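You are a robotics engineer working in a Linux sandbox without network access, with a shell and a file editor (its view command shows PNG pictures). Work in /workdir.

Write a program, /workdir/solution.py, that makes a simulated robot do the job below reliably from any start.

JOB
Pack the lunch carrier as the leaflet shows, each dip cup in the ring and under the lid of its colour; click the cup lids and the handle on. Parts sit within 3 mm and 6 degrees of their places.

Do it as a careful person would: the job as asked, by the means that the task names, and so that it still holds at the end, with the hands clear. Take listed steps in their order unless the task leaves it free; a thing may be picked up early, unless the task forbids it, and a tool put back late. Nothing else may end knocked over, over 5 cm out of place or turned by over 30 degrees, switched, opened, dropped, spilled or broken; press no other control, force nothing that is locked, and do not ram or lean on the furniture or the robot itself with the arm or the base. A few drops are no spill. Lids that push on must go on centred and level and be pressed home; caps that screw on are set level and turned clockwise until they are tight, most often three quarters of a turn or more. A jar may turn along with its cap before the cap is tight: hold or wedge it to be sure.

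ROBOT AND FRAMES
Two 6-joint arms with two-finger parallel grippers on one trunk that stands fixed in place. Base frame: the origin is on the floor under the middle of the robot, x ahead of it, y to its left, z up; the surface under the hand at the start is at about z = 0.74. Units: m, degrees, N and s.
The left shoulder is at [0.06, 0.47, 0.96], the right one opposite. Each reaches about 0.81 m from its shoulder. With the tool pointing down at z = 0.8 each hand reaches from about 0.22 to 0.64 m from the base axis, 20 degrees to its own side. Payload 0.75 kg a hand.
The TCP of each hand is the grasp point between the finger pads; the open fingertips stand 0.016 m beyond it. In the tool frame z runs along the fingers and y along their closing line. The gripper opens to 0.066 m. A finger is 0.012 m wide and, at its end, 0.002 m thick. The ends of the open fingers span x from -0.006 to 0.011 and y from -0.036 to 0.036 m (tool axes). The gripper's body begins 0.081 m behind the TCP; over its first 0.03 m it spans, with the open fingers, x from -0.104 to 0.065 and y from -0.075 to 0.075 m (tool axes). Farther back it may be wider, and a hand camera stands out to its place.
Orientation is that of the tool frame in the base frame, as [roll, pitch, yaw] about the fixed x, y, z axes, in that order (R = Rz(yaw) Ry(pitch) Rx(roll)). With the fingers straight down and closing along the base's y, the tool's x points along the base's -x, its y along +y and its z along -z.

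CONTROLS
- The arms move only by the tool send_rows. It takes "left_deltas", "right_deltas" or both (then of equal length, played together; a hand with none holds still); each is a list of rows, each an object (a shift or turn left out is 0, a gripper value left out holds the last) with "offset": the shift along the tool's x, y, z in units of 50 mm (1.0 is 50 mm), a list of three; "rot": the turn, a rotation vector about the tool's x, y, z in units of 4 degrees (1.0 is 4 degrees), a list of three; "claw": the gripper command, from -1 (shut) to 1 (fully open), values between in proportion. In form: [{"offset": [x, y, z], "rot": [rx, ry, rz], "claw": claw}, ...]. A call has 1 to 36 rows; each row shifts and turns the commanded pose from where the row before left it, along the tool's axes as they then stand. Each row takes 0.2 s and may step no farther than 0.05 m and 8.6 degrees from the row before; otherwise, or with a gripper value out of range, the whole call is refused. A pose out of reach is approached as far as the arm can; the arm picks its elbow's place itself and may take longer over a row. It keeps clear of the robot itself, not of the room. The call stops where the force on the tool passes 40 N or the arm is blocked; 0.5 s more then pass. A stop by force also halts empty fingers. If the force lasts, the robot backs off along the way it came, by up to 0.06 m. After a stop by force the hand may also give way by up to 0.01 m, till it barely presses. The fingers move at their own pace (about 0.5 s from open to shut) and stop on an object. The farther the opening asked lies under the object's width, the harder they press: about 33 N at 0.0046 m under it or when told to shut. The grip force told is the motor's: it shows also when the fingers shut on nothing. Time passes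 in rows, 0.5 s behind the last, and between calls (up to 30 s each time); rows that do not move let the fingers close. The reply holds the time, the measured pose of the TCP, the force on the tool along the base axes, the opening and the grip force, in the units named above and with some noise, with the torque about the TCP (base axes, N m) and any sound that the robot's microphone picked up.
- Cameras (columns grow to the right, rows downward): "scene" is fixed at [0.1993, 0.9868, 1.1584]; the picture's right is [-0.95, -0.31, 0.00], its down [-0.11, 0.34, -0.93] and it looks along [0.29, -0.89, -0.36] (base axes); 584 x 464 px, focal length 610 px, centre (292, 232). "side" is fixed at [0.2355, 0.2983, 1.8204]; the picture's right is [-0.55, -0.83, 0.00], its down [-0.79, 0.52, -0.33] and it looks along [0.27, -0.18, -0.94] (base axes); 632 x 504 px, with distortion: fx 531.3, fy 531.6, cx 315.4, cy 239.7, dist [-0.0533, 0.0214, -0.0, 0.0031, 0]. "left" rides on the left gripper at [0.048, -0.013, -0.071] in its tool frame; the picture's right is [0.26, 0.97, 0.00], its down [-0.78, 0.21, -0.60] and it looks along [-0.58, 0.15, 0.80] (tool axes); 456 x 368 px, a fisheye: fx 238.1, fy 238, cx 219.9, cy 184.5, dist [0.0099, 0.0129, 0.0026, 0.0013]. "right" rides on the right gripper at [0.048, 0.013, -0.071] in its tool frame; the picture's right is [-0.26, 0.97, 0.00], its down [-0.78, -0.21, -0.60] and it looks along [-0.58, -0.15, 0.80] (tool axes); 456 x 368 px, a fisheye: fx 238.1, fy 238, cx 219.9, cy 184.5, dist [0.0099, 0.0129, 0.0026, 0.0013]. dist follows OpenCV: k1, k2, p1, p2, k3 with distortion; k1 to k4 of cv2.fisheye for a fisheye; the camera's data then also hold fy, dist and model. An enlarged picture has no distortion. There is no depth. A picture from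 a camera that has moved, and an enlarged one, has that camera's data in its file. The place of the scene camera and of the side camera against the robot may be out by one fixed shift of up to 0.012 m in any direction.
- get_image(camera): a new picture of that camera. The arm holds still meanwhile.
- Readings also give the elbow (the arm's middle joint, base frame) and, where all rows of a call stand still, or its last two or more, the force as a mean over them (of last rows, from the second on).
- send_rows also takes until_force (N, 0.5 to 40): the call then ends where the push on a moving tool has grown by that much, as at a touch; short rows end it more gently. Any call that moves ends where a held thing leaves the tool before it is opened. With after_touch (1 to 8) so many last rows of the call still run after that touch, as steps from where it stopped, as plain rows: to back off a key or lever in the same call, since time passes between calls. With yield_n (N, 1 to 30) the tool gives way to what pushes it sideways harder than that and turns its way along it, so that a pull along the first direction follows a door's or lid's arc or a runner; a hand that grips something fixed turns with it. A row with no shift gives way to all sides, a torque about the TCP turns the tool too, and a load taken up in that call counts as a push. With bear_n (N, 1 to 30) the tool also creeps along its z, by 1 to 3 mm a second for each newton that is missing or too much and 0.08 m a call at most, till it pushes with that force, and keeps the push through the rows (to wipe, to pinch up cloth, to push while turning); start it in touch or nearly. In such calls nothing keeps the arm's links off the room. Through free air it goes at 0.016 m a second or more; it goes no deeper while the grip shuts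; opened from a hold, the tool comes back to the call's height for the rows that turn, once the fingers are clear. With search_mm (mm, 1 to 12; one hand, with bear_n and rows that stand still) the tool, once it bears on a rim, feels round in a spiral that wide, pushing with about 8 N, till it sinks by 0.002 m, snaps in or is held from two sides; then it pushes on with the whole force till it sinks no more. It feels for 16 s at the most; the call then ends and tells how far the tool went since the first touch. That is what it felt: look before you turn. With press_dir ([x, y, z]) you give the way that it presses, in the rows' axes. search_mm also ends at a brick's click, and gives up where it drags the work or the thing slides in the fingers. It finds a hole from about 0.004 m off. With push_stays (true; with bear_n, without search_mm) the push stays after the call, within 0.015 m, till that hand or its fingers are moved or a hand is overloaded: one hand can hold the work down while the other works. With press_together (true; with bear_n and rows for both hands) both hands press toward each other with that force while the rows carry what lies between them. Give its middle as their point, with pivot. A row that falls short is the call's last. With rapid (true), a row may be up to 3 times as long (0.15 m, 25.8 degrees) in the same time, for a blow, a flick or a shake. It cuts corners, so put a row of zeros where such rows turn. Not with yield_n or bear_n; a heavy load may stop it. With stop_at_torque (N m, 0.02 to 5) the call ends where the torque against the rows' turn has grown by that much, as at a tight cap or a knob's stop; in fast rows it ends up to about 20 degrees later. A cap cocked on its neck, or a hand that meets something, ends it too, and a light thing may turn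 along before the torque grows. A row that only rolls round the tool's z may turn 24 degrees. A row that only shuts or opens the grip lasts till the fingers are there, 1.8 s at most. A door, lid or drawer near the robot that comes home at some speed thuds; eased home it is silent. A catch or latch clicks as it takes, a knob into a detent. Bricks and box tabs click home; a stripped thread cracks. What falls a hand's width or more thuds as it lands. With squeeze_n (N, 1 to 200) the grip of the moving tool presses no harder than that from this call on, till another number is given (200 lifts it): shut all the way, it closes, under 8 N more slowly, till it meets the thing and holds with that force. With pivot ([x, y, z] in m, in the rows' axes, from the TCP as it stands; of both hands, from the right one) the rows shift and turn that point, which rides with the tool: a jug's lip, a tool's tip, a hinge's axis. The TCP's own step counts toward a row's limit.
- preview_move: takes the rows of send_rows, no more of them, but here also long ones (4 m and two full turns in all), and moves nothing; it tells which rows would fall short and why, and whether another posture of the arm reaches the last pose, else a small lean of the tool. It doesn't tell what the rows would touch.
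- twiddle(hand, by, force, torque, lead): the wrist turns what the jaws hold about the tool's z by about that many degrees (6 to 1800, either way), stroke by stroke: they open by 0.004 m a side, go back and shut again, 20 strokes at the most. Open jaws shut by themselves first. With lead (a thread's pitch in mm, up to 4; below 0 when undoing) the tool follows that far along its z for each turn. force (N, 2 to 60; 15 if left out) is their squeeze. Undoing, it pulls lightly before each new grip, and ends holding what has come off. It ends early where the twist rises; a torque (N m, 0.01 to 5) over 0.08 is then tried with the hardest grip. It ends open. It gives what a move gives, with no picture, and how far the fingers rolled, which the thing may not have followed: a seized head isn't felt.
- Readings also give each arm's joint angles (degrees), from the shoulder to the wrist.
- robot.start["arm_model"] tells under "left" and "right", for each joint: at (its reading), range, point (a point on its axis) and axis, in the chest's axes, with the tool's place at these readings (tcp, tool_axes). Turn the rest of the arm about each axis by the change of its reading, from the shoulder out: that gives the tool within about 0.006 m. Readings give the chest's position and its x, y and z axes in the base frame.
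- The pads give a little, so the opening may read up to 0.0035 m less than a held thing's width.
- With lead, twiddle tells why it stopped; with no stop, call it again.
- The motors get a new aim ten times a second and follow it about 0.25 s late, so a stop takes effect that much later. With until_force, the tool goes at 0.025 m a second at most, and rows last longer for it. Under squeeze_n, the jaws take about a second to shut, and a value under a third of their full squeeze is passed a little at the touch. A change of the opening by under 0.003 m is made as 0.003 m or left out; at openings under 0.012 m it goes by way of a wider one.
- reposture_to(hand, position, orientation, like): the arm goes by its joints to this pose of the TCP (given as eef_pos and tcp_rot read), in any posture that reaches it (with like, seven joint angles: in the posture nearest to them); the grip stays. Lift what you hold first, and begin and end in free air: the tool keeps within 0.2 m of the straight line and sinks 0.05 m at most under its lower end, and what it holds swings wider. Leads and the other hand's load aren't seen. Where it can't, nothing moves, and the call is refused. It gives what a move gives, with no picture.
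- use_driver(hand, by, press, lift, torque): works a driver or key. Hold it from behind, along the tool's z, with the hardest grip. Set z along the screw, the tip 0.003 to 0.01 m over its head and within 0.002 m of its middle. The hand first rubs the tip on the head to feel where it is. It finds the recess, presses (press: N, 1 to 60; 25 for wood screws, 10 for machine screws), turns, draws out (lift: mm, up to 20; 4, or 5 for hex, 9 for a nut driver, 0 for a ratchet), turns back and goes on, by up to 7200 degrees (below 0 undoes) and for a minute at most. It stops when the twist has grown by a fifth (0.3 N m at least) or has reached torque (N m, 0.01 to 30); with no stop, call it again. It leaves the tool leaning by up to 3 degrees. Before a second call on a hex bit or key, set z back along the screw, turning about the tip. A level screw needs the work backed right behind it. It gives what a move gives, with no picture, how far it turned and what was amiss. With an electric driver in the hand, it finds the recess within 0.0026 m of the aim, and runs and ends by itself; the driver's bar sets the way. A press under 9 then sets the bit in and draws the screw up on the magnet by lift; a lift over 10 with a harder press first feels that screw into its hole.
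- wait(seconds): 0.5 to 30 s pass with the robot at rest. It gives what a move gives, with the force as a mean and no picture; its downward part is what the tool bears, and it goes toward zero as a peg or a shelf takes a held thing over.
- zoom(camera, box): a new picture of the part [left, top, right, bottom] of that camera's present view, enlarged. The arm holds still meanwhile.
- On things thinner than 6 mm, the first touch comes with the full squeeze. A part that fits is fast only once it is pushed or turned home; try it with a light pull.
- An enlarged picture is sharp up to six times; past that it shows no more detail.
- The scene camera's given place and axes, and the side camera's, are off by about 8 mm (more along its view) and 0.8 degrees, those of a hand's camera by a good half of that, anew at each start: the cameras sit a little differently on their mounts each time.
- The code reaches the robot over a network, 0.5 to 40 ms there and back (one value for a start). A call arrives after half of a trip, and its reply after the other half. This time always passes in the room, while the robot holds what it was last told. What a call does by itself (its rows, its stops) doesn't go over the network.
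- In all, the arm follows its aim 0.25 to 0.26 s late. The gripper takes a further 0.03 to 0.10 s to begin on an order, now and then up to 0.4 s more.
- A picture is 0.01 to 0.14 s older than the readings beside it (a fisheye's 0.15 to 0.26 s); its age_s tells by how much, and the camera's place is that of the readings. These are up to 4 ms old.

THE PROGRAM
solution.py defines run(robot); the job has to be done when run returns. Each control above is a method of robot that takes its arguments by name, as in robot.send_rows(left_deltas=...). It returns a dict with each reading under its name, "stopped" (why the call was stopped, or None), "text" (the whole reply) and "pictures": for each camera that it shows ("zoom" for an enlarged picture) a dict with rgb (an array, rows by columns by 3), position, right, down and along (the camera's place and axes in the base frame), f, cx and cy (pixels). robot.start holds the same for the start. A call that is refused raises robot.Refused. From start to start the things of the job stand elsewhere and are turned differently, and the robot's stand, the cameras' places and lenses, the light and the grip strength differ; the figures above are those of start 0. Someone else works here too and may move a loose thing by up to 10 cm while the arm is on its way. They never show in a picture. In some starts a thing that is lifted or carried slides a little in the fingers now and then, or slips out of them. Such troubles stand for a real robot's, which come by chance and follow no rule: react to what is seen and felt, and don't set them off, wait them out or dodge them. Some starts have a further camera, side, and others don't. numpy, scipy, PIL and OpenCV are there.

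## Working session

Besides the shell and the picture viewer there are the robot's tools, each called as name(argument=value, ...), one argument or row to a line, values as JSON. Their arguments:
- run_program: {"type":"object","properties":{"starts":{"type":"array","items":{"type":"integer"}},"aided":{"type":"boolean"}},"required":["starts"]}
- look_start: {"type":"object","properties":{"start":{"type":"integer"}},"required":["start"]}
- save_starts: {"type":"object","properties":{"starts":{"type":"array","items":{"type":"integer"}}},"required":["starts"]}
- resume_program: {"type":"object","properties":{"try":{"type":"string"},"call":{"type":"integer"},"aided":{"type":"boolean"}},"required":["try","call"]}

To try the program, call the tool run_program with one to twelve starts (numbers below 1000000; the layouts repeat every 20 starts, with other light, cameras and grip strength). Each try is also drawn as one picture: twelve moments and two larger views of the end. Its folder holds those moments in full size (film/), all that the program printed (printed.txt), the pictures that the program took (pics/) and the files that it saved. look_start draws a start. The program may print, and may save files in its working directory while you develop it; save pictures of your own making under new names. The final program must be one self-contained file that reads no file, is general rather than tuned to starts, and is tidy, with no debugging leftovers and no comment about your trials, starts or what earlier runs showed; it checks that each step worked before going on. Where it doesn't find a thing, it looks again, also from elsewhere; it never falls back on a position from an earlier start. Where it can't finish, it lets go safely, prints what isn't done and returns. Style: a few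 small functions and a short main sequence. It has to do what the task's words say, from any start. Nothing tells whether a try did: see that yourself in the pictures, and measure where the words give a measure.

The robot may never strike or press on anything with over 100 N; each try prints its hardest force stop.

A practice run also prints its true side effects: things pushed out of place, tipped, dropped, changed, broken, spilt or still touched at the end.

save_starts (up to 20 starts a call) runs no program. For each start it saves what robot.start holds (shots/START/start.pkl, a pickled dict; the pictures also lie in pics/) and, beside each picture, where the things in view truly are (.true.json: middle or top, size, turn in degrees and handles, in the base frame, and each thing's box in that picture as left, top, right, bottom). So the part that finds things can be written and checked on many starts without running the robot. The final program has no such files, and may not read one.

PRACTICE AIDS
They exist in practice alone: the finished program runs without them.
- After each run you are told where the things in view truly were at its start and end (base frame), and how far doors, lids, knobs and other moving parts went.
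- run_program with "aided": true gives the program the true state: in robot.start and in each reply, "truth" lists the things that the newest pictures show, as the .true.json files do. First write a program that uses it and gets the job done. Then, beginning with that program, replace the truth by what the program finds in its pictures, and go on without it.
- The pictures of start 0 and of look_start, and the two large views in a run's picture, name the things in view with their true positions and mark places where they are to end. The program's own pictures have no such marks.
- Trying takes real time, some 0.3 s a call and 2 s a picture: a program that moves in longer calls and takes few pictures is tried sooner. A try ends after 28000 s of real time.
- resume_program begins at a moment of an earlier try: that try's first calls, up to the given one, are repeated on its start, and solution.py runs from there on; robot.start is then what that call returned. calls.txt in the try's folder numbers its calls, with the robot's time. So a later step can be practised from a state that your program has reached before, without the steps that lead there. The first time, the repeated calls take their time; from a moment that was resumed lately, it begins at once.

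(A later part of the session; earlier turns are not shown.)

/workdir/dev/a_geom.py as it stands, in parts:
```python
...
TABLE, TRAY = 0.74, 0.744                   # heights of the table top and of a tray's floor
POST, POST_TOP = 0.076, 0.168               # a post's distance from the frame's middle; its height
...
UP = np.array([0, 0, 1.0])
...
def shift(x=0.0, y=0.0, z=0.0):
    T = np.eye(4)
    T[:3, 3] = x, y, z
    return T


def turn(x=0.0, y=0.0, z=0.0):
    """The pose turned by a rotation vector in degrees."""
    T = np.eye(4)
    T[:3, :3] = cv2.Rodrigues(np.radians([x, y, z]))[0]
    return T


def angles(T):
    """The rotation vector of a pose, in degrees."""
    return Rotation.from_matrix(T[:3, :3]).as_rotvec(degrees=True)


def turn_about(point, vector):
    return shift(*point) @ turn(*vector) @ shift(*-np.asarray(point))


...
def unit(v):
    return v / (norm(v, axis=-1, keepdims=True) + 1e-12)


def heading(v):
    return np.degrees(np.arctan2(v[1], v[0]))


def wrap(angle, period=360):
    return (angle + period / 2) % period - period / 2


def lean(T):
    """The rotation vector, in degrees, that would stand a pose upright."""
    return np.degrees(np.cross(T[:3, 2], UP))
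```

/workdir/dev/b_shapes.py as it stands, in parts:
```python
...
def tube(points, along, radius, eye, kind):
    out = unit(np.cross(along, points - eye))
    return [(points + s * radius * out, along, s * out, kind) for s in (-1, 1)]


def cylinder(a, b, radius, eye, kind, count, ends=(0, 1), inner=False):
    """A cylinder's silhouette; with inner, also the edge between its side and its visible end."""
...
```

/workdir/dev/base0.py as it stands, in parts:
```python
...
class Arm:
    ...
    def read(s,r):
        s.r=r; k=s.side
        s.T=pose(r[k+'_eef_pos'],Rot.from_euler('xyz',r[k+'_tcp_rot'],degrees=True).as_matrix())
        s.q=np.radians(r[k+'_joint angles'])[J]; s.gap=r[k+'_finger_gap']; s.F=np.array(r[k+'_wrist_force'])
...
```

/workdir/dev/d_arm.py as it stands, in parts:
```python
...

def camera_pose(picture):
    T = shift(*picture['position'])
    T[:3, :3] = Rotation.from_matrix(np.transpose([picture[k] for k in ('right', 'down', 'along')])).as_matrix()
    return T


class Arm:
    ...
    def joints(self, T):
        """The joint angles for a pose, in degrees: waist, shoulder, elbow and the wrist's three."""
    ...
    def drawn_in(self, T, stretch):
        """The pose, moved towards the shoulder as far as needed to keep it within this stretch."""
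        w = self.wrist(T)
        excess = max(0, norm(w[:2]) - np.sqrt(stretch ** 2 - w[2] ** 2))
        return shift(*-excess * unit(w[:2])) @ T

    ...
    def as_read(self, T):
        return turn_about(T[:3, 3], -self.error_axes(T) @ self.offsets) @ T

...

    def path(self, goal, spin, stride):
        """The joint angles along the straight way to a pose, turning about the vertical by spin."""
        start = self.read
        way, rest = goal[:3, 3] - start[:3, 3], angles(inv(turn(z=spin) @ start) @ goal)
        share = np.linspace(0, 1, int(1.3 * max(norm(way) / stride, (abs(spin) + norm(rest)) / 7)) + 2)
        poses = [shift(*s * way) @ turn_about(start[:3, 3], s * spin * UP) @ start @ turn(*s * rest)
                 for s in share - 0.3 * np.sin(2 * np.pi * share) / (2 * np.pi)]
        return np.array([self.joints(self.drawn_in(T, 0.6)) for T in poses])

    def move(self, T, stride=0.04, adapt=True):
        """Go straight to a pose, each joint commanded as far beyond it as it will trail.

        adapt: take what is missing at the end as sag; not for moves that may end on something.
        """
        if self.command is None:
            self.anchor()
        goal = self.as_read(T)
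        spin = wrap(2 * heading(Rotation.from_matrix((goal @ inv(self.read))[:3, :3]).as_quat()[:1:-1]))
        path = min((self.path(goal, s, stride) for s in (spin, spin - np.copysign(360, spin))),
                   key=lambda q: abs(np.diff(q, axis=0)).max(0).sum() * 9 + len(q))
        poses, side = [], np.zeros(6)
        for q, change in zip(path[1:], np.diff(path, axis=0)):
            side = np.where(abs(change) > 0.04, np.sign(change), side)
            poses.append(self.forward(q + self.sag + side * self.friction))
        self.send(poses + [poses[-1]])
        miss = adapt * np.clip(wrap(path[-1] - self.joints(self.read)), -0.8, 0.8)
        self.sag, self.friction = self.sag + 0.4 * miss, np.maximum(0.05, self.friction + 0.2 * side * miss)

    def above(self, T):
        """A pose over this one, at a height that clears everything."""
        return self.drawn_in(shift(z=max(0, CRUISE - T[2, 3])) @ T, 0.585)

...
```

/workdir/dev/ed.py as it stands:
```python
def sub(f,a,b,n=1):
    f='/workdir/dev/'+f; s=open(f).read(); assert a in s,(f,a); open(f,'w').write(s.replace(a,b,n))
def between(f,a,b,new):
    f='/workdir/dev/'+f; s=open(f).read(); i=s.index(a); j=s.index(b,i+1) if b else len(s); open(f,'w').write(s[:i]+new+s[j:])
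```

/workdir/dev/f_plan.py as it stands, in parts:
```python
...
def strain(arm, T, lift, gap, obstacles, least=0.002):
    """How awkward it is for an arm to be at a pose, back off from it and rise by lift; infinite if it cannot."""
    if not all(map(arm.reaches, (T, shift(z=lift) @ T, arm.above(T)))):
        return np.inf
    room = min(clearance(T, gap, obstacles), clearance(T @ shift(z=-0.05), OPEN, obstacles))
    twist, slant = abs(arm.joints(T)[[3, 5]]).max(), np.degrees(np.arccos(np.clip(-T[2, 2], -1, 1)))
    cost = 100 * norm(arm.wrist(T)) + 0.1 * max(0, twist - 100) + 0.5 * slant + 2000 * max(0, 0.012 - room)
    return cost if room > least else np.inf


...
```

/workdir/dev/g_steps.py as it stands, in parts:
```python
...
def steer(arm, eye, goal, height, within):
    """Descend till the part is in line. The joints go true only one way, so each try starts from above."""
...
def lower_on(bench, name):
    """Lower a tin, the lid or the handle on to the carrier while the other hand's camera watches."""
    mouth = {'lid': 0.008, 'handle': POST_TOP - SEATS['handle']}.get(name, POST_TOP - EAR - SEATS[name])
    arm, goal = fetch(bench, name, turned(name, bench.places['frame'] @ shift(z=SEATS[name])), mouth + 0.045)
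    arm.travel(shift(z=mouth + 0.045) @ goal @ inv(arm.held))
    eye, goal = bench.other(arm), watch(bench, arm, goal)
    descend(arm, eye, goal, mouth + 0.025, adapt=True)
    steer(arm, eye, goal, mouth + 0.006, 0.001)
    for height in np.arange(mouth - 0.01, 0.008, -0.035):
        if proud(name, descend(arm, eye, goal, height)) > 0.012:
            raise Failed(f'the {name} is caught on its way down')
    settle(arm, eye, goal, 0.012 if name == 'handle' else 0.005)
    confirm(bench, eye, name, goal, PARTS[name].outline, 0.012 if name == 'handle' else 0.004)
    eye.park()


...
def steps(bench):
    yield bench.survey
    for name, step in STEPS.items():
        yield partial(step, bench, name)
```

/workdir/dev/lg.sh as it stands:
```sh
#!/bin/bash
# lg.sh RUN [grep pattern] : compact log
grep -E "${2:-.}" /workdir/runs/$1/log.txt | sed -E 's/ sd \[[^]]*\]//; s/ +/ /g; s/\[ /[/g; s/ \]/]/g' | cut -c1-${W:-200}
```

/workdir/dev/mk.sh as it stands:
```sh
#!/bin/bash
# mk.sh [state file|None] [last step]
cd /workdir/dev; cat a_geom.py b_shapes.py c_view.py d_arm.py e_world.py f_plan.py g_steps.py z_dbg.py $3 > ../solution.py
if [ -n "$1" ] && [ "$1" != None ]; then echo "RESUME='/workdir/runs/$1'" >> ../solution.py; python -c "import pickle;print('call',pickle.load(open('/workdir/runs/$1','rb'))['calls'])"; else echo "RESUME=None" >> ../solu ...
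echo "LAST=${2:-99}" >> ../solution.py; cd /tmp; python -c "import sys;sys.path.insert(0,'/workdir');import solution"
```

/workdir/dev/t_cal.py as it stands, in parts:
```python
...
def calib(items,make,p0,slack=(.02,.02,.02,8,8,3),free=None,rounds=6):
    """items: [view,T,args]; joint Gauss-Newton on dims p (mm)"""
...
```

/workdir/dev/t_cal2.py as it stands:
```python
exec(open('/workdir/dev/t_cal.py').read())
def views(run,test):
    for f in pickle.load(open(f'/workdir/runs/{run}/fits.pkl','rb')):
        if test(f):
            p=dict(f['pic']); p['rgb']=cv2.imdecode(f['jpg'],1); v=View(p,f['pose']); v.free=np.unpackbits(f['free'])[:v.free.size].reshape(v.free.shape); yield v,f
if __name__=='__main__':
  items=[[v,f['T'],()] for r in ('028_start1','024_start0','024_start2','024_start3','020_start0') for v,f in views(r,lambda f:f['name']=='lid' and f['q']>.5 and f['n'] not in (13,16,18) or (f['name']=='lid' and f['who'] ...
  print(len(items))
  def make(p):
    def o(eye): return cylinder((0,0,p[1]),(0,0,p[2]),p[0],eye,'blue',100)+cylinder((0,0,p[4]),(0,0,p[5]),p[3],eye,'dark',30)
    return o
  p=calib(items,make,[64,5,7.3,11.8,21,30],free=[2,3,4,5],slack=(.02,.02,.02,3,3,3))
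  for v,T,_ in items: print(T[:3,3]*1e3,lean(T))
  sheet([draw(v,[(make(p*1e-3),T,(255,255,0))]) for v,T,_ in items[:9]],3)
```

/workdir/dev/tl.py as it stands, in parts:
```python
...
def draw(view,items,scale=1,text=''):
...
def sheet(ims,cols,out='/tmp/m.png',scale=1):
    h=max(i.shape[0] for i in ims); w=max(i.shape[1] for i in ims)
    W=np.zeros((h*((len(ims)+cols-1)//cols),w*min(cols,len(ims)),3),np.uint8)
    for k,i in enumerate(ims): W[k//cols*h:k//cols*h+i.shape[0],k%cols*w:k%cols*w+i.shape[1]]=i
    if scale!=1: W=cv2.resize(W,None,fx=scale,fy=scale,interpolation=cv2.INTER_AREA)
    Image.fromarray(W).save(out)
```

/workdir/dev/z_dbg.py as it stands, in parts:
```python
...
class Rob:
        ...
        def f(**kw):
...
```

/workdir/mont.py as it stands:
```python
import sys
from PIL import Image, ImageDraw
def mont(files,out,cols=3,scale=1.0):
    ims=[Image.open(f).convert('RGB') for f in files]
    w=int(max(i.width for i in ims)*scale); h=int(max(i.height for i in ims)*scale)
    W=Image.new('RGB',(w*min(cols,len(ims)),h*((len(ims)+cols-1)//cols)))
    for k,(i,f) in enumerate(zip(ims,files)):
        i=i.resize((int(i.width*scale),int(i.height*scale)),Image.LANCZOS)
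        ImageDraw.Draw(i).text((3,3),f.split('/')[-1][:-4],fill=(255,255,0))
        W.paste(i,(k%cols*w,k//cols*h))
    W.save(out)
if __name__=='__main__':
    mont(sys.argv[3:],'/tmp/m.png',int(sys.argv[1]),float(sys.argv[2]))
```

```bash
cd /workdir/dev; W=210 ./lg.sh 029_start1 | sed -n '20,$p'
```

```text
[475 695s] grip l (0.066,) gap 65.8 force 0.1
[476 700s] move l watch to [255.9 254.9 1020.] miss [2.3 0.2 3.7] 1.1deg q [-16. 69. 57.] F [-5.4 6. -4.] gap 65.8
[477 702s] move l watch to [255.9 254.9 949.5] miss [0.3 -0.4 0.5] 0.2deg q [-18. 55. 63.] F [0.8 -1.8 6.4] gap 65.8
[478 702s] fit#3 track<watch lid q 0.63 [281.3 53.4 925.] yaw 66.6 lean [-0.5 -0.3] moved [-0.6 6.5 2.] | true [283. 48. 943.] yaw 105.0 tilt 1 foot [0.927, 0.96]
[479 702s] fit#4 see_past<watch frame q 0.60 [280.6 44.2 737.1] yaw -174.4 lean [0.2 -0.3] moved [-0.1 -1.7 -0.8] | true [282. 41. 824.] yaw 6.0 tilt 0 foot [0.74, 0.908]
[480 702s] fit#5 track<watch lid q 0.66 [282.1 53.1 926.1] yaw 66.5 lean [-0.6 -0.] moved [-0.6 -0.2 0.3] | true [283. 48. 944.] yaw 105.0 tilt 1 foot [0.927, 0.96]
[481 704s] move r descend to [282.6 39. 949.7] miss [0.5 0. -1.4] 0.3deg q [2. 73. -1.] F [8.9 20.5 0.2] gap 23.7
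[482 704s] fit#6 track<descend lid q 0.68 [282.5 42.5 907.9] yaw 65.5 lean [0.5 -0.4] moved [0.5 -2.7 -0.9] | true [284. 39. 926.] yaw 104.0 tilt 0 foot [0.91, 0.942]
[482 704s] MISS lid h 33 [-1.6 -1.6 -3.9] [0.1 0.6 -0.1]
[483 705s] move r descend to [282. 40.8 933.3] miss [0.2 -0.2 0.3] 0.4deg q [2. 70. -1.] F [1.1 2.2 5.1] gap 23.7
[484 705s] fit#7 track<descend lid q 0.69 [282. 43. 893.5] yaw 65.6 lean [0.4 -0.1] moved [0.5 -0.9 -0.2] | true [283. 41. 911.] yaw 104.0 tilt 0 foot [0.896, 0.927]
[484 705s] MISS lid h 14 [-1.3 -1. 0.7] [-0.1 0.4 -0.]
[485 706s] move r steer to [282.2 40.6 947.6] miss [0.5 1. -0.7] 0.1deg q [2. 73. -1.] F [1.1 0.8 -7.6] gap 23.7
[486 707s] move r descend to [281.8 41.9 932.8] miss [-1.3 1.7 -0.5] 0.4deg q [2. 69. -1.] F [0.8 2. 3.9] gap 23.7
[487 707s] fit#8 track<descend lid q 0.70 [280.3 46.6 892.4] yaw 65.6 lean [-0.3 0.3] moved [-0.2 0.1 0.] | true [281. 44. 910.] yaw 104.0 tilt 1 foot [0.894, 0.927]
[487 707s] MISS lid h 14 [1.3 2. -0.4] [-0.1 -0.4 0.]
[488 708s] move r steer to [280.5 43.7 946.4] miss [0.4 1.4 -0.4] 0.1deg q [2. 72. -1.] F [-0.4 1.8 -8.3] gap 23.7
[489 710s] move r descend to [282. 41.8 932.8] miss [-1. -0.5 0.8] 0.4deg q [3. 70. -1.] F [0.2 3.1 3.6] gap 23.7
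[490 710s] fit#9 track<descend lid q 0.71 [280.5 44.3 893.7] yaw 65.7 lean [-0. -0.4] moved [0.2 0.2 0.1] | true [282. 42. 911.] yaw 104.0 tilt 1 foot [0.895, 0.928]
[490 710s] MISS lid h 14 [-0.7 0.9 0.9] [0.4 0.2 0.1]
[491 711s] move r steer to [281. 41.4 947.6] miss [0.5 0.1 0.1] 0.1deg q [3. 72. -1.] F [0.7 1.1 -8.] gap 23.7
[492 712s] move r descend to [281.8 41.7 932.7] miss [1.9 0.2 1.2] 0.3deg q [2. 70. -1.] F [2. 1.6 3.] gap 23.7
[493 712s] fit#10 track<descend lid q 0.69 [283.3 44.6 893.9] yaw 65.8 lean [0. 0.2] moved [-0.3 -0.1 -0.1] | true [284. 42. 912.] yaw 104.0 tilt 0 foot [0.896, 0.928]
[493 712s] MISS lid h 14 [0.8 -1.5 1.1] [-0.2 -0. 0.2]
[494 713s] move r steer to [283.7 41.9 947.9] miss [0.4 1.4 -0.4] 0.1deg q [2. 72. -1.] F [0.7 1.5 -8.1] gap 23.7
[495 714s] move r descend to [282.2 41.8 932.8] miss [0.8 -0.4 -1.1] 0.3deg q [2. 69. -1.] F [4.3 11. 1.4] gap 23.7
[496 714s] fit#11 track<descend lid q 0.70 [282.6 44.2 891.6] yaw 65.3 lean [-0.1 0.1] moved [0.1 0. -0.1] | true [284. 42. 909.] yaw 104.0 tilt 0 foot [0.893, 0.925]
[496 714s] MISS lid h 14 [0.1 -1. -1.2] [-0. -0.1 -0.3]
[497 716s] move r steer to [282.9 41.4 945.7] miss [0. 0.6 0.9] 0.1deg q [2. 72. -1.] F [0.9 0.9 -8.8] gap 23.7
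[498 717s] move r descend to [282. 41.8 932.9] miss [-2.4 0.4 0.3] 0.1deg q [2. 69. -1.] F [2.3 1.3 4.5] gap 23.7
[499 717s] fit#12 track<descend lid q 0.71 [279.3 45.2 893.4] yaw 65.6 lean [-0.1 0.] moved [-0.1 0.3 -0.2] | true [280. 43. 911.] yaw 104.0 tilt 0 foot [0.895, 0.927]
[499 717s] MISS lid h 14 [-0.4 2.3 0.6] [0. -0.1 0.]
[500 718s] move r lower_on to [281.9 41.7 921.5] miss [0.2 0.2 1.2] 0.4deg q [2. 68. -1.] F [0.7 1.1 4.2] gap 23.7
[502 724s] fit#13 track<lower_on lid q 0.66 [281.4 42.7 879.4] yaw 65.6 lean [0.6 -0.] moved [0.1 -0.2 -0.3] | true [283. 41. 897.] yaw 105.0 tilt 0 foot [0.882, 0.913]
[503 726s] grip r (0.0327,) gap 32.6 force 0.0
[504 728s] move r let_go to [277.9 31.6 968.5] miss [0.5 0.2 3.] 0.1deg q [2. 75. -1.] F [-0.4 1.4 -7.] gap 32.6
[505 728s] fit#14 confirm<lower_on lid q 0.67 [281.7 43.8 879.3] yaw 65.6 lean [0.6 -0.1] moved [0.4 -0.4 -0.1] | true [283. 41. 897.] yaw 105.0 tilt 0 foot [0.882, 0.913]
[505 728s] CONFIRM lid [-0.6 -0.4 0.5] [-0.2 0.6 -0.] proud 1.1
[506 729s] move l park to [255.7 256.2 1020.] miss [-0.9 -0.1 5.] 0.6deg q [-17. 70. 58.] F [0. -0.6 -7.4] gap 65.8
[507 734s] move l park to [300. 380. 1050.] miss [0.9 0. -0.7] 0.4deg q [1. 88. -21.] F [-7.9 2.4 -6.3] gap 65.8
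[507 734s] STEP 12 lower_on ('handle',) cpu 4
[507 734s] plan handle 0.1s right start [310.5 -314.1 750.2] yaw 117.8 lean [26.7 -50.7] axis [0.0, -1.0, -0.0] goal [281.6 44.6 886.8] yaw -174.4 lean [0. -0.] clear 30 8
[508 735s] grip r (0.066,) gap 65.6 force 0.1
[509 736s] move r hover_over to [279. 32.5 1020.] miss [0.7 0.1 0.9] 0.1deg q [2. 85. -1.] F [-8.7 -16.6 -7.] gap 65.6
[510 740s] move r hover_over to [363. -302.1 1020.] miss [-0.1 1.7 5.3] 1.1deg q [2. 82. -91.] F [10.7 5.3 2.2] gap 65.6
[511 741s] move r hover_over to [363. -302.1 888.2] miss [-0.1 -0.9 0.1] 0.2deg q [1. 57. -91.] F [1.3 1.5 5.2] gap 65.6
[512 741s] fit#15 examine<pick_up handle q 0.62 [310.8 -309.9 754.9] yaw 118.1 lean [26.7 -50.4] moved [-0.4 0.7 4.2] | true [339. -294. 755.] yaw 118.0 tilt 91 foot [0.743, 0.767]
[513 743s] move r pick_up to [359.9 -277.7 808.3] miss [-1.4 -1.4 0.3] 0.5deg q [-0. 52. -85.] F [-7.1 -5.4 3.6] gap 65.6
[514 744s] grip r (np.float64(0.034),) gap 33.6 force 0.1
[515 744s] fit#16 pick_up<fetch handle q 0.60 [311.7 -311.1 759.3] yaw 118.0 lean [26.6 -50.5] moved [0.9 -1.2 4.5] | true [339. -294. 755.] yaw 118.0 tilt 91 foot [0.743, 0.767]
[516 745s] move r pick_up to [358.8 -280.8 788.2] miss [1.2 1.2 1.5] 0.3deg q [-0. 48. -85.] F [1.8 1.8 5.3] gap 33.6
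[517 747s] move r pick_up to [357.3 -282.8 763.3] miss [0.3 -0.1 -1.] 0.2deg q [-1. 43. -84.] F [-2.3 -1.4 5.4] gap 33.6
[518 748s] grip r (0,) gap 17.9 force 33.0
[519 750s] move r pick_up to [357.7 -282.9 802.2] miss [0.7 0.2 -0.1] 0.3deg q [-1. 49. -85.] F [-1. -0.4 -9.5] gap 17.9
[520 752s] move r lower_on to [358.4 -282.7 1020.] miss [1. 0. 1.5] 0.3deg q [-0. 89. -86.] F [1.1 0.2 -7.6] gap 17.9
[521 759s] SHORT row 34 (row 34: joint 5 at its end (1 is at the shoulder); short by 0.005 m and 5.0 degrees)
[521 759s] move r lower_on to [279.3 36.5 1003.3] miss [44.8 -178.3 5.4] 165.1deg q [-16. 126. 62.] F [-11.3 -16.7 -6.3] gap 17.9
[521 759s] ERROR Traceback (most recent call last):
 File "solution.py", line 1242, in run
 step()
 ~~~~^^
 File "solution.py", line 1061, in lower_on
 arm.travel(shift(z=mouth + 0.045) @ goal @ inv(arm.held))
 ~~~~~~~~~~^^^^^^^^^^^^^^^^^^^^^^^^^^^^^^^^^^^^^^^^^^^^^^^
 File "solution.py", line 535, in travel
 self.move(T)
 ~~~~~~~~~^^^
 File "solution.py", line 1204, in _move
 try: _m(self,T,*a,**k)
 ~~^^^^^^^^^^^^^^^
 File "solution.py", line 522, in move
 self.send(poses + [poses[-1]])
 ~~~~~~~~~^^^^^^^^^^^^^^^^^^^^^
 File "solution.py", line 1219, in _send
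 try: _s(self,*a,**k)
 ~~^^^^^^^^^^^^^
 File "solution.py", line 496, in send
 raise Failed(f"the {self.side} arm stopped: {self.reply['stopped'] or 'out of reach'}")
<run_path>.Failed: the right arm stopped: out of reach
```

```bash
cd /workdir/dev; python - <<'E'
from ed import *
between('d_arm.py','    def path(','    def move(','''    def straight(self, goal, spin, stride):
        """The joint angles along the straight way to a pose, turning about the vertical by spin."""
        start = self.read
        way, rest = goal[:3, 3] - start[:3, 3], angles(inv(turn(z=spin) @ start) @ goal)
        poses = [shift(*s * way) @ turn_about(start[:3, 3], s * spin * UP) @ start @ turn(*s * rest)
                 for s in eased(max(norm(way) / stride, (abs(spin) + norm(rest)) / 7))]
        return np.array([self.joints(self.drawn_in(T, 0.6)) for T in poses])

    def path(self, goal, stride):
        """The joint angles on the way to a pose: straight if the wrist can follow, or else joint by joint."""
        spin = wrap(2 * heading(Rotation.from_matrix((goal @ inv(self.read))[:3, :3]).as_quat()[:1:-1]))
        ways = [self.straight(goal, s, stride) for s in (spin, spin - np.copysign(360, spin))]
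        first, change = ways[0][0], ways[0][-1] - ways[0][0]
        ways = [q for q in ways if q[:, 4].max() < 124 and abs(q[:, [3, 5]]).max() < 175 and abs(np.diff(q, axis=0)).max() < 20]
        return min(ways, key=len, default=first + np.outer(eased(abs(change).max() / 4), change))

''')
between('d_arm.py','        goal = self.as_read(T)\n','        poses, side','''        path = self.path(self.as_read(T), stride)
''')
sub('d_arm.py','def camera_pose(','''def eased(steps):
    """Shares of a way from 0 to 1, with a gentle start and end and no step over 1 / steps."""
    share = np.linspace(0, 1, int(1.3 * steps) + 2)
    return share - 0.3 * np.sin(2 * np.pi * share) / (2 * np.pi)


def camera_pose(''')
sub('f_plan.py','''    if not all(map(arm.reaches, (T, shift(z=lift) @ T, arm.above(T)))):''','''    scrapes = T[2, 3] < TABLE + 0.04 and abs(T[2, 1]) > 0.15
    if scrapes or not all(map(arm.reaches, (T, shift(z=lift) @ T, arm.above(T)))):''')
sub('g_steps.py','steer(arm, eye, goal, mouth + 0.006, 0.001)',"steer(arm, eye, goal, mouth + 0.006, 0.001 if name == 'handle' else 0.0016)")
E
./mk.sh 029_start1/state12.pkl 99
```

```text
call 507
```

resume_program(
  try="029_start1",
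  call=507,
  aided=true,
)

```text
start 1: the program ran to its end; ended at 774 s after 20 calls; force stops 0; side effects: baon handle is still touched; picture: runs/030_start1/film.png
truly, at the start (base frame, m): carrier frame middle [0.486, 0.112, 0.824], turned -5.0 degrees; blue rice tin middle [0.35, 0.43, 0.769], turned -90.0 degrees; red adobo tin middle [0.51, 0.43, 0.769], turned -90.0 degrees; yellow dip tin middle [0.333, -0.108, 0.769], turned -84.0 degrees; red dip cup middle [0.572, 0.309, 0.757], turned 117.0 degrees; yellow dip cup middle [0.322, 0.306, 0.757], turned -108.0 degrees; green dip cup middle [0.465, 0.285, 0.757], turned -90.0 degrees; carrier lid middle [0.508, -0.125, 0.759], turned 83.0 degrees; red cup lid middle [0.397, 0.285, 0.749], turned -90.0 degrees; yellow cup lid middle [0.426, -0.373, 0.745], turned -71.0 degrees; green cup lid middle [0.543, -0.248, 0.749], turned -170.0 degrees; carrier handle middle [0.339, -0.294, 0.755], turned 118.0 degrees; carrier lid tray middle [0.43, -0.19, 0.748], turned -90.0 degrees; rice and adobo tray middle [0.43, 0.38, 0.746], turned -90.0 degrees
truly, at the end (base frame, m): carrier frame middle [0.282, 0.041, 0.824], turned 6.0 degrees; blue rice tin middle [0.281, 0.041, 0.772], turned -174.0 degrees; red adobo tin middle [0.282, 0.041, 0.817], turned -174.0 degrees; yellow dip tin middle [0.282, 0.041, 0.862], turned 6.0 degrees; yellow dip cup middle [0.279, 0.074, 0.858], turned 21.0 degrees; green dip cup middle [0.314, 0.027, 0.858], turned -94.0 degrees; carrier lid middle [0.283, 0.041, 0.897], turned 105.0 degrees; red cup lid middle [0.256, 0.02, 0.871], turned 155.0 degrees; yellow cup lid middle [0.279, 0.074, 0.871], turned 15.0 degrees; green cup lid middle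 [0.314, 0.027, 0.871], turned 138.0 degrees; carrier handle middle [0.27, 0.048, 0.967], turned -174.0 degrees; rice and adobo tray middle [0.431, 0.38, 0.746], turned -90.0 degrees; carrier lid tray middle [0.43, -0.19, 0.748], turned -90.0 degrees
step 12 Lost('the place for the handle is not seen')
```

```bash
cd /workdir/dev; W=210 ./lg.sh 030_start1 | sed -n '14,$p'
```

```text
[519 750s] move r pick_up to [356.8 -283.9 804.] miss [1.7 0.1 1.] 0.3deg q [0. 49. -86.] F [0.4 0.2 -8.7] gap 17.9
[520 752s] move r lower_on to [358.5 -283.8 1020.] miss [0.2 -0.7 0.7] 0.3deg q [0. 88. -87.] F [1.9 -0.4 -8.3] gap 17.9
[522 767s] move r lower_on to [279.4 35.8 1001.8] miss [0.5 -1.2 -6.4] 1.1deg q [128. 58. 124.] F [1.7 1. 2.2] gap 17.9
[523 768s] grip l (0.066,) gap 65.8 force 0.1
[524 772s] move l watch to [257.5 198. 1020.] miss [-0.2 0.1 -0.3] 0.2deg q [1. 83. 36.] F [-5.9 9.5 -4.8] gap 65.8
[525 773s] move l watch to [257.5 198. 995.8] miss [-0.3 0. 0.3] 0.1deg q [1. 78. 36.] F [0.9 -1.5 5.3] gap 65.8
[526 773s] fit#3 track<watch handle q 0.52 [270.3 52.5 934.9] yaw -171.2 lean [2. 0.2] moved [-1.8 4.8 2.8] | true [270. 48. 968.] yaw -174.0 tilt 3 foot [0.935, 1.0]
[526 773s] fit#4 track<watch handle q 0.52 [270.3 52.5 934.9] yaw -171.1 lean [2. 0.2] moved [-0.9 5.8 2.3] | true [270. 48. 968.] yaw -174.0 tilt 3 foot [0.935, 1.0]
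[527 773s] fit#5 see_past<watch frame q 0.36 [286.4 44.1 740.9] yaw -174.5 lean [1.4 1.] moved [3.6 -2.2 5.] | true [282. 41. 824.] yaw 6.0 tilt 0 foot [0.74, 0.908]
[527 773s] ERROR Traceback (most recent call last):
 File "solution.py", line 1253, in run
 step()
 ~~~~^^
 File "solution.py", line 1073, in lower_on
 eye, goal = bench.other(arm), watch(bench, arm, goal)
 ~~~~~^^^^^^^^^^^^^^^^^^
 File "solution.py", line 1063, in watch
 bench.restack(stood(eye.learn(*see_past(arm, eye, outline, [F @ turn(z=a) for a in (0, -3, 3, -6, 6)], 0.025, 4))))
 ~~~~~~~~^^^^^^^^^^^^^^^^^^^^^^^^^^^^^^^^^^^^^^^^^^^^^^^^^^^^^^^^^^^^^^^^^^^^^^^^^
 File "solution.py", line 970, in see_past
 raise Lost(f'the place for the {arm.load} is not seen')
<run_path>.Lost: the place for the handle is not seen
```

```bash
cd /workdir/runs/030_start1; python /workdir/mont.py 3 1 f0003.jpg f0005.jpg f0001.jpg f0002.jpg film/11_*.png; ls film
```

```text
00_666s.png
01_666s.png
02_702s.png
03_702s.png
04_702s.png
05_702s.png
06_740s.png
07_740s.png
08_740s.png
09_740s.png
10_774s.png
11_774s.png
```

View /tmp/m.png

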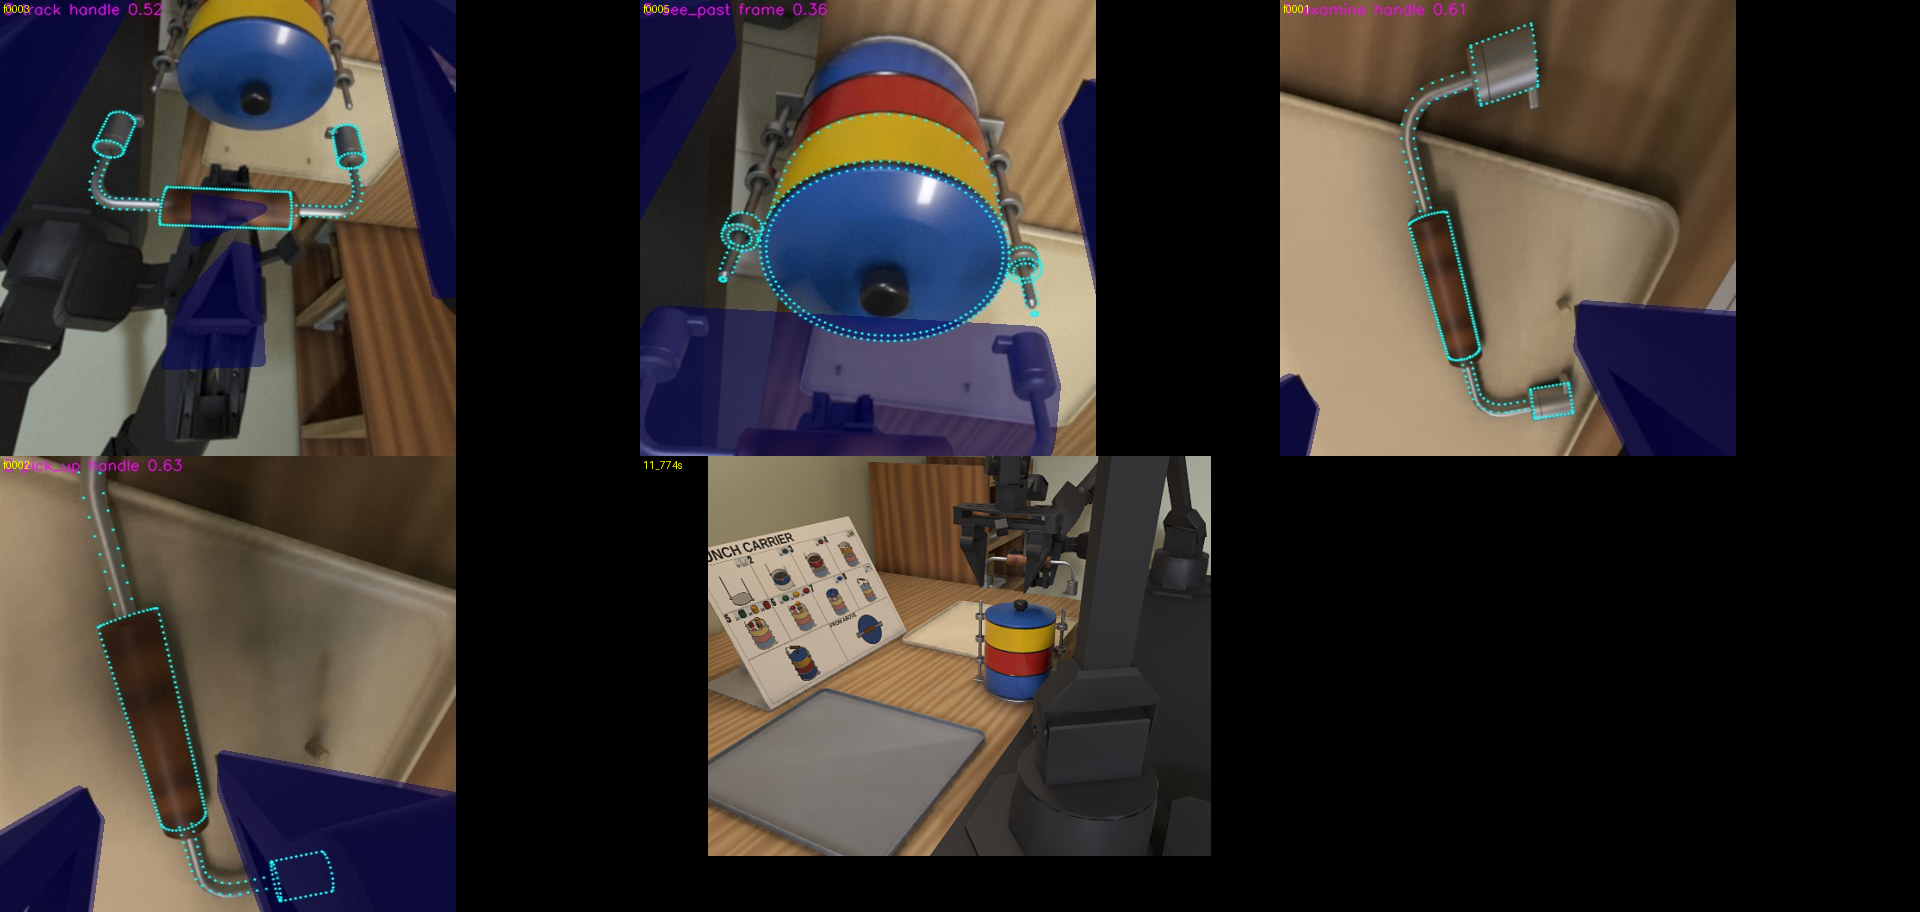

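```bash
cd /workdir/dev; cat > /tmp/c2.py <<'E'
__name__='x'
exec(open('/workdir/dev/t_cal2.py').read())
items=[[v,f['T'],()] for r in ('030_start1','029_start1','024_start0','024_start2','024_start3','020_start0','020_start1') for v,f in views(r,lambda f:f['name']=='handle' and f['q']>.5 and f['n']!=4)]
print(len(items))
def make(p):
    L,r,z,rb,rw,rs,hs,h0=p
    def o(eye):
        pieces = cylinder((-L, 0, z), (L, 0, z), r, eye, 'wood', 36)
        bend = np.linspace(0, np.pi / 2, 7)
        wire = np.r_[np.linspace((0.040, 0, z), (0.057, 0, z), 6),
                 np.c_[POST-rb + rb * np.sin(bend), 0 * bend, z-rb + rb * np.cos(bend)],
                 np.linspace((POST, 0, 0.034), (POST, 0, 0.026), 3)]
        for s in -1, 1:
            points = wire * [s, 1, 1]
            pieces += tube(points, unit(np.gradient(points, axis=0)), rw, eye, 'any')
            pieces += cylinder((s * POST, 0, h0), (s * POST, 0, hs), rs, eye, 'any', 24, inner=True)
        return pieces
    return o
p=calib(items,make,[35.5,8.9,53,15.5,2.5,8.8,21.3,0],free=[0,1,2,3,4,5,6],slack=(.02,.02,.02,6,6,6),rounds=8)
for v,T,_ in items: print(T[:3,3]*1e3,lean(T))
sheet([draw(v,[(make(p*1e-3),T,(255,255,0))]) for v,T,_ in items[:9]],3)
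E
OMP_NUM_THREADS=1 python /tmp/c2.py
```

```text
10
[36.14  8.94 52.2  15.85  2.97  8.94 21.35  0.  ] +- [0.04 0.02 0.09 0.15 0.02 0.02 0.08] Q [0.66 0.77 0.63 0.65 0.77 0.71 0.67 0.69 0.71 0.6 ]
[ 311.02 -309.21  754.86] [ 26.93 -50.52   0.  ]
[ 311.62 -309.48  755.99] [ 27.02 -50.51   0.  ]
[271.03  53.72 934.8 ] [-1.   -1.19  0.  ]
[ 310.98 -309.72  754.56] [ 26.89 -50.55   0.  ]
[ 311.34 -309.34  754.55] [ 27.1  -50.48   0.  ]
[ 469.57 -235.87  744.6 ] [-0.13 -0.28  0.  ]
[ 474.96 -242.59  742.55] [-0.07 -0.25  0.  ]
[ 373.46 -281.92  744.3 ] [-0.03 -0.28  0.  ]
[ 469.87 -236.16  743.92] [-0.06 -0.27  0.  ]
[ 309.59 -311.08  752.45] [ 26.92 -50.57   0.  ]
```

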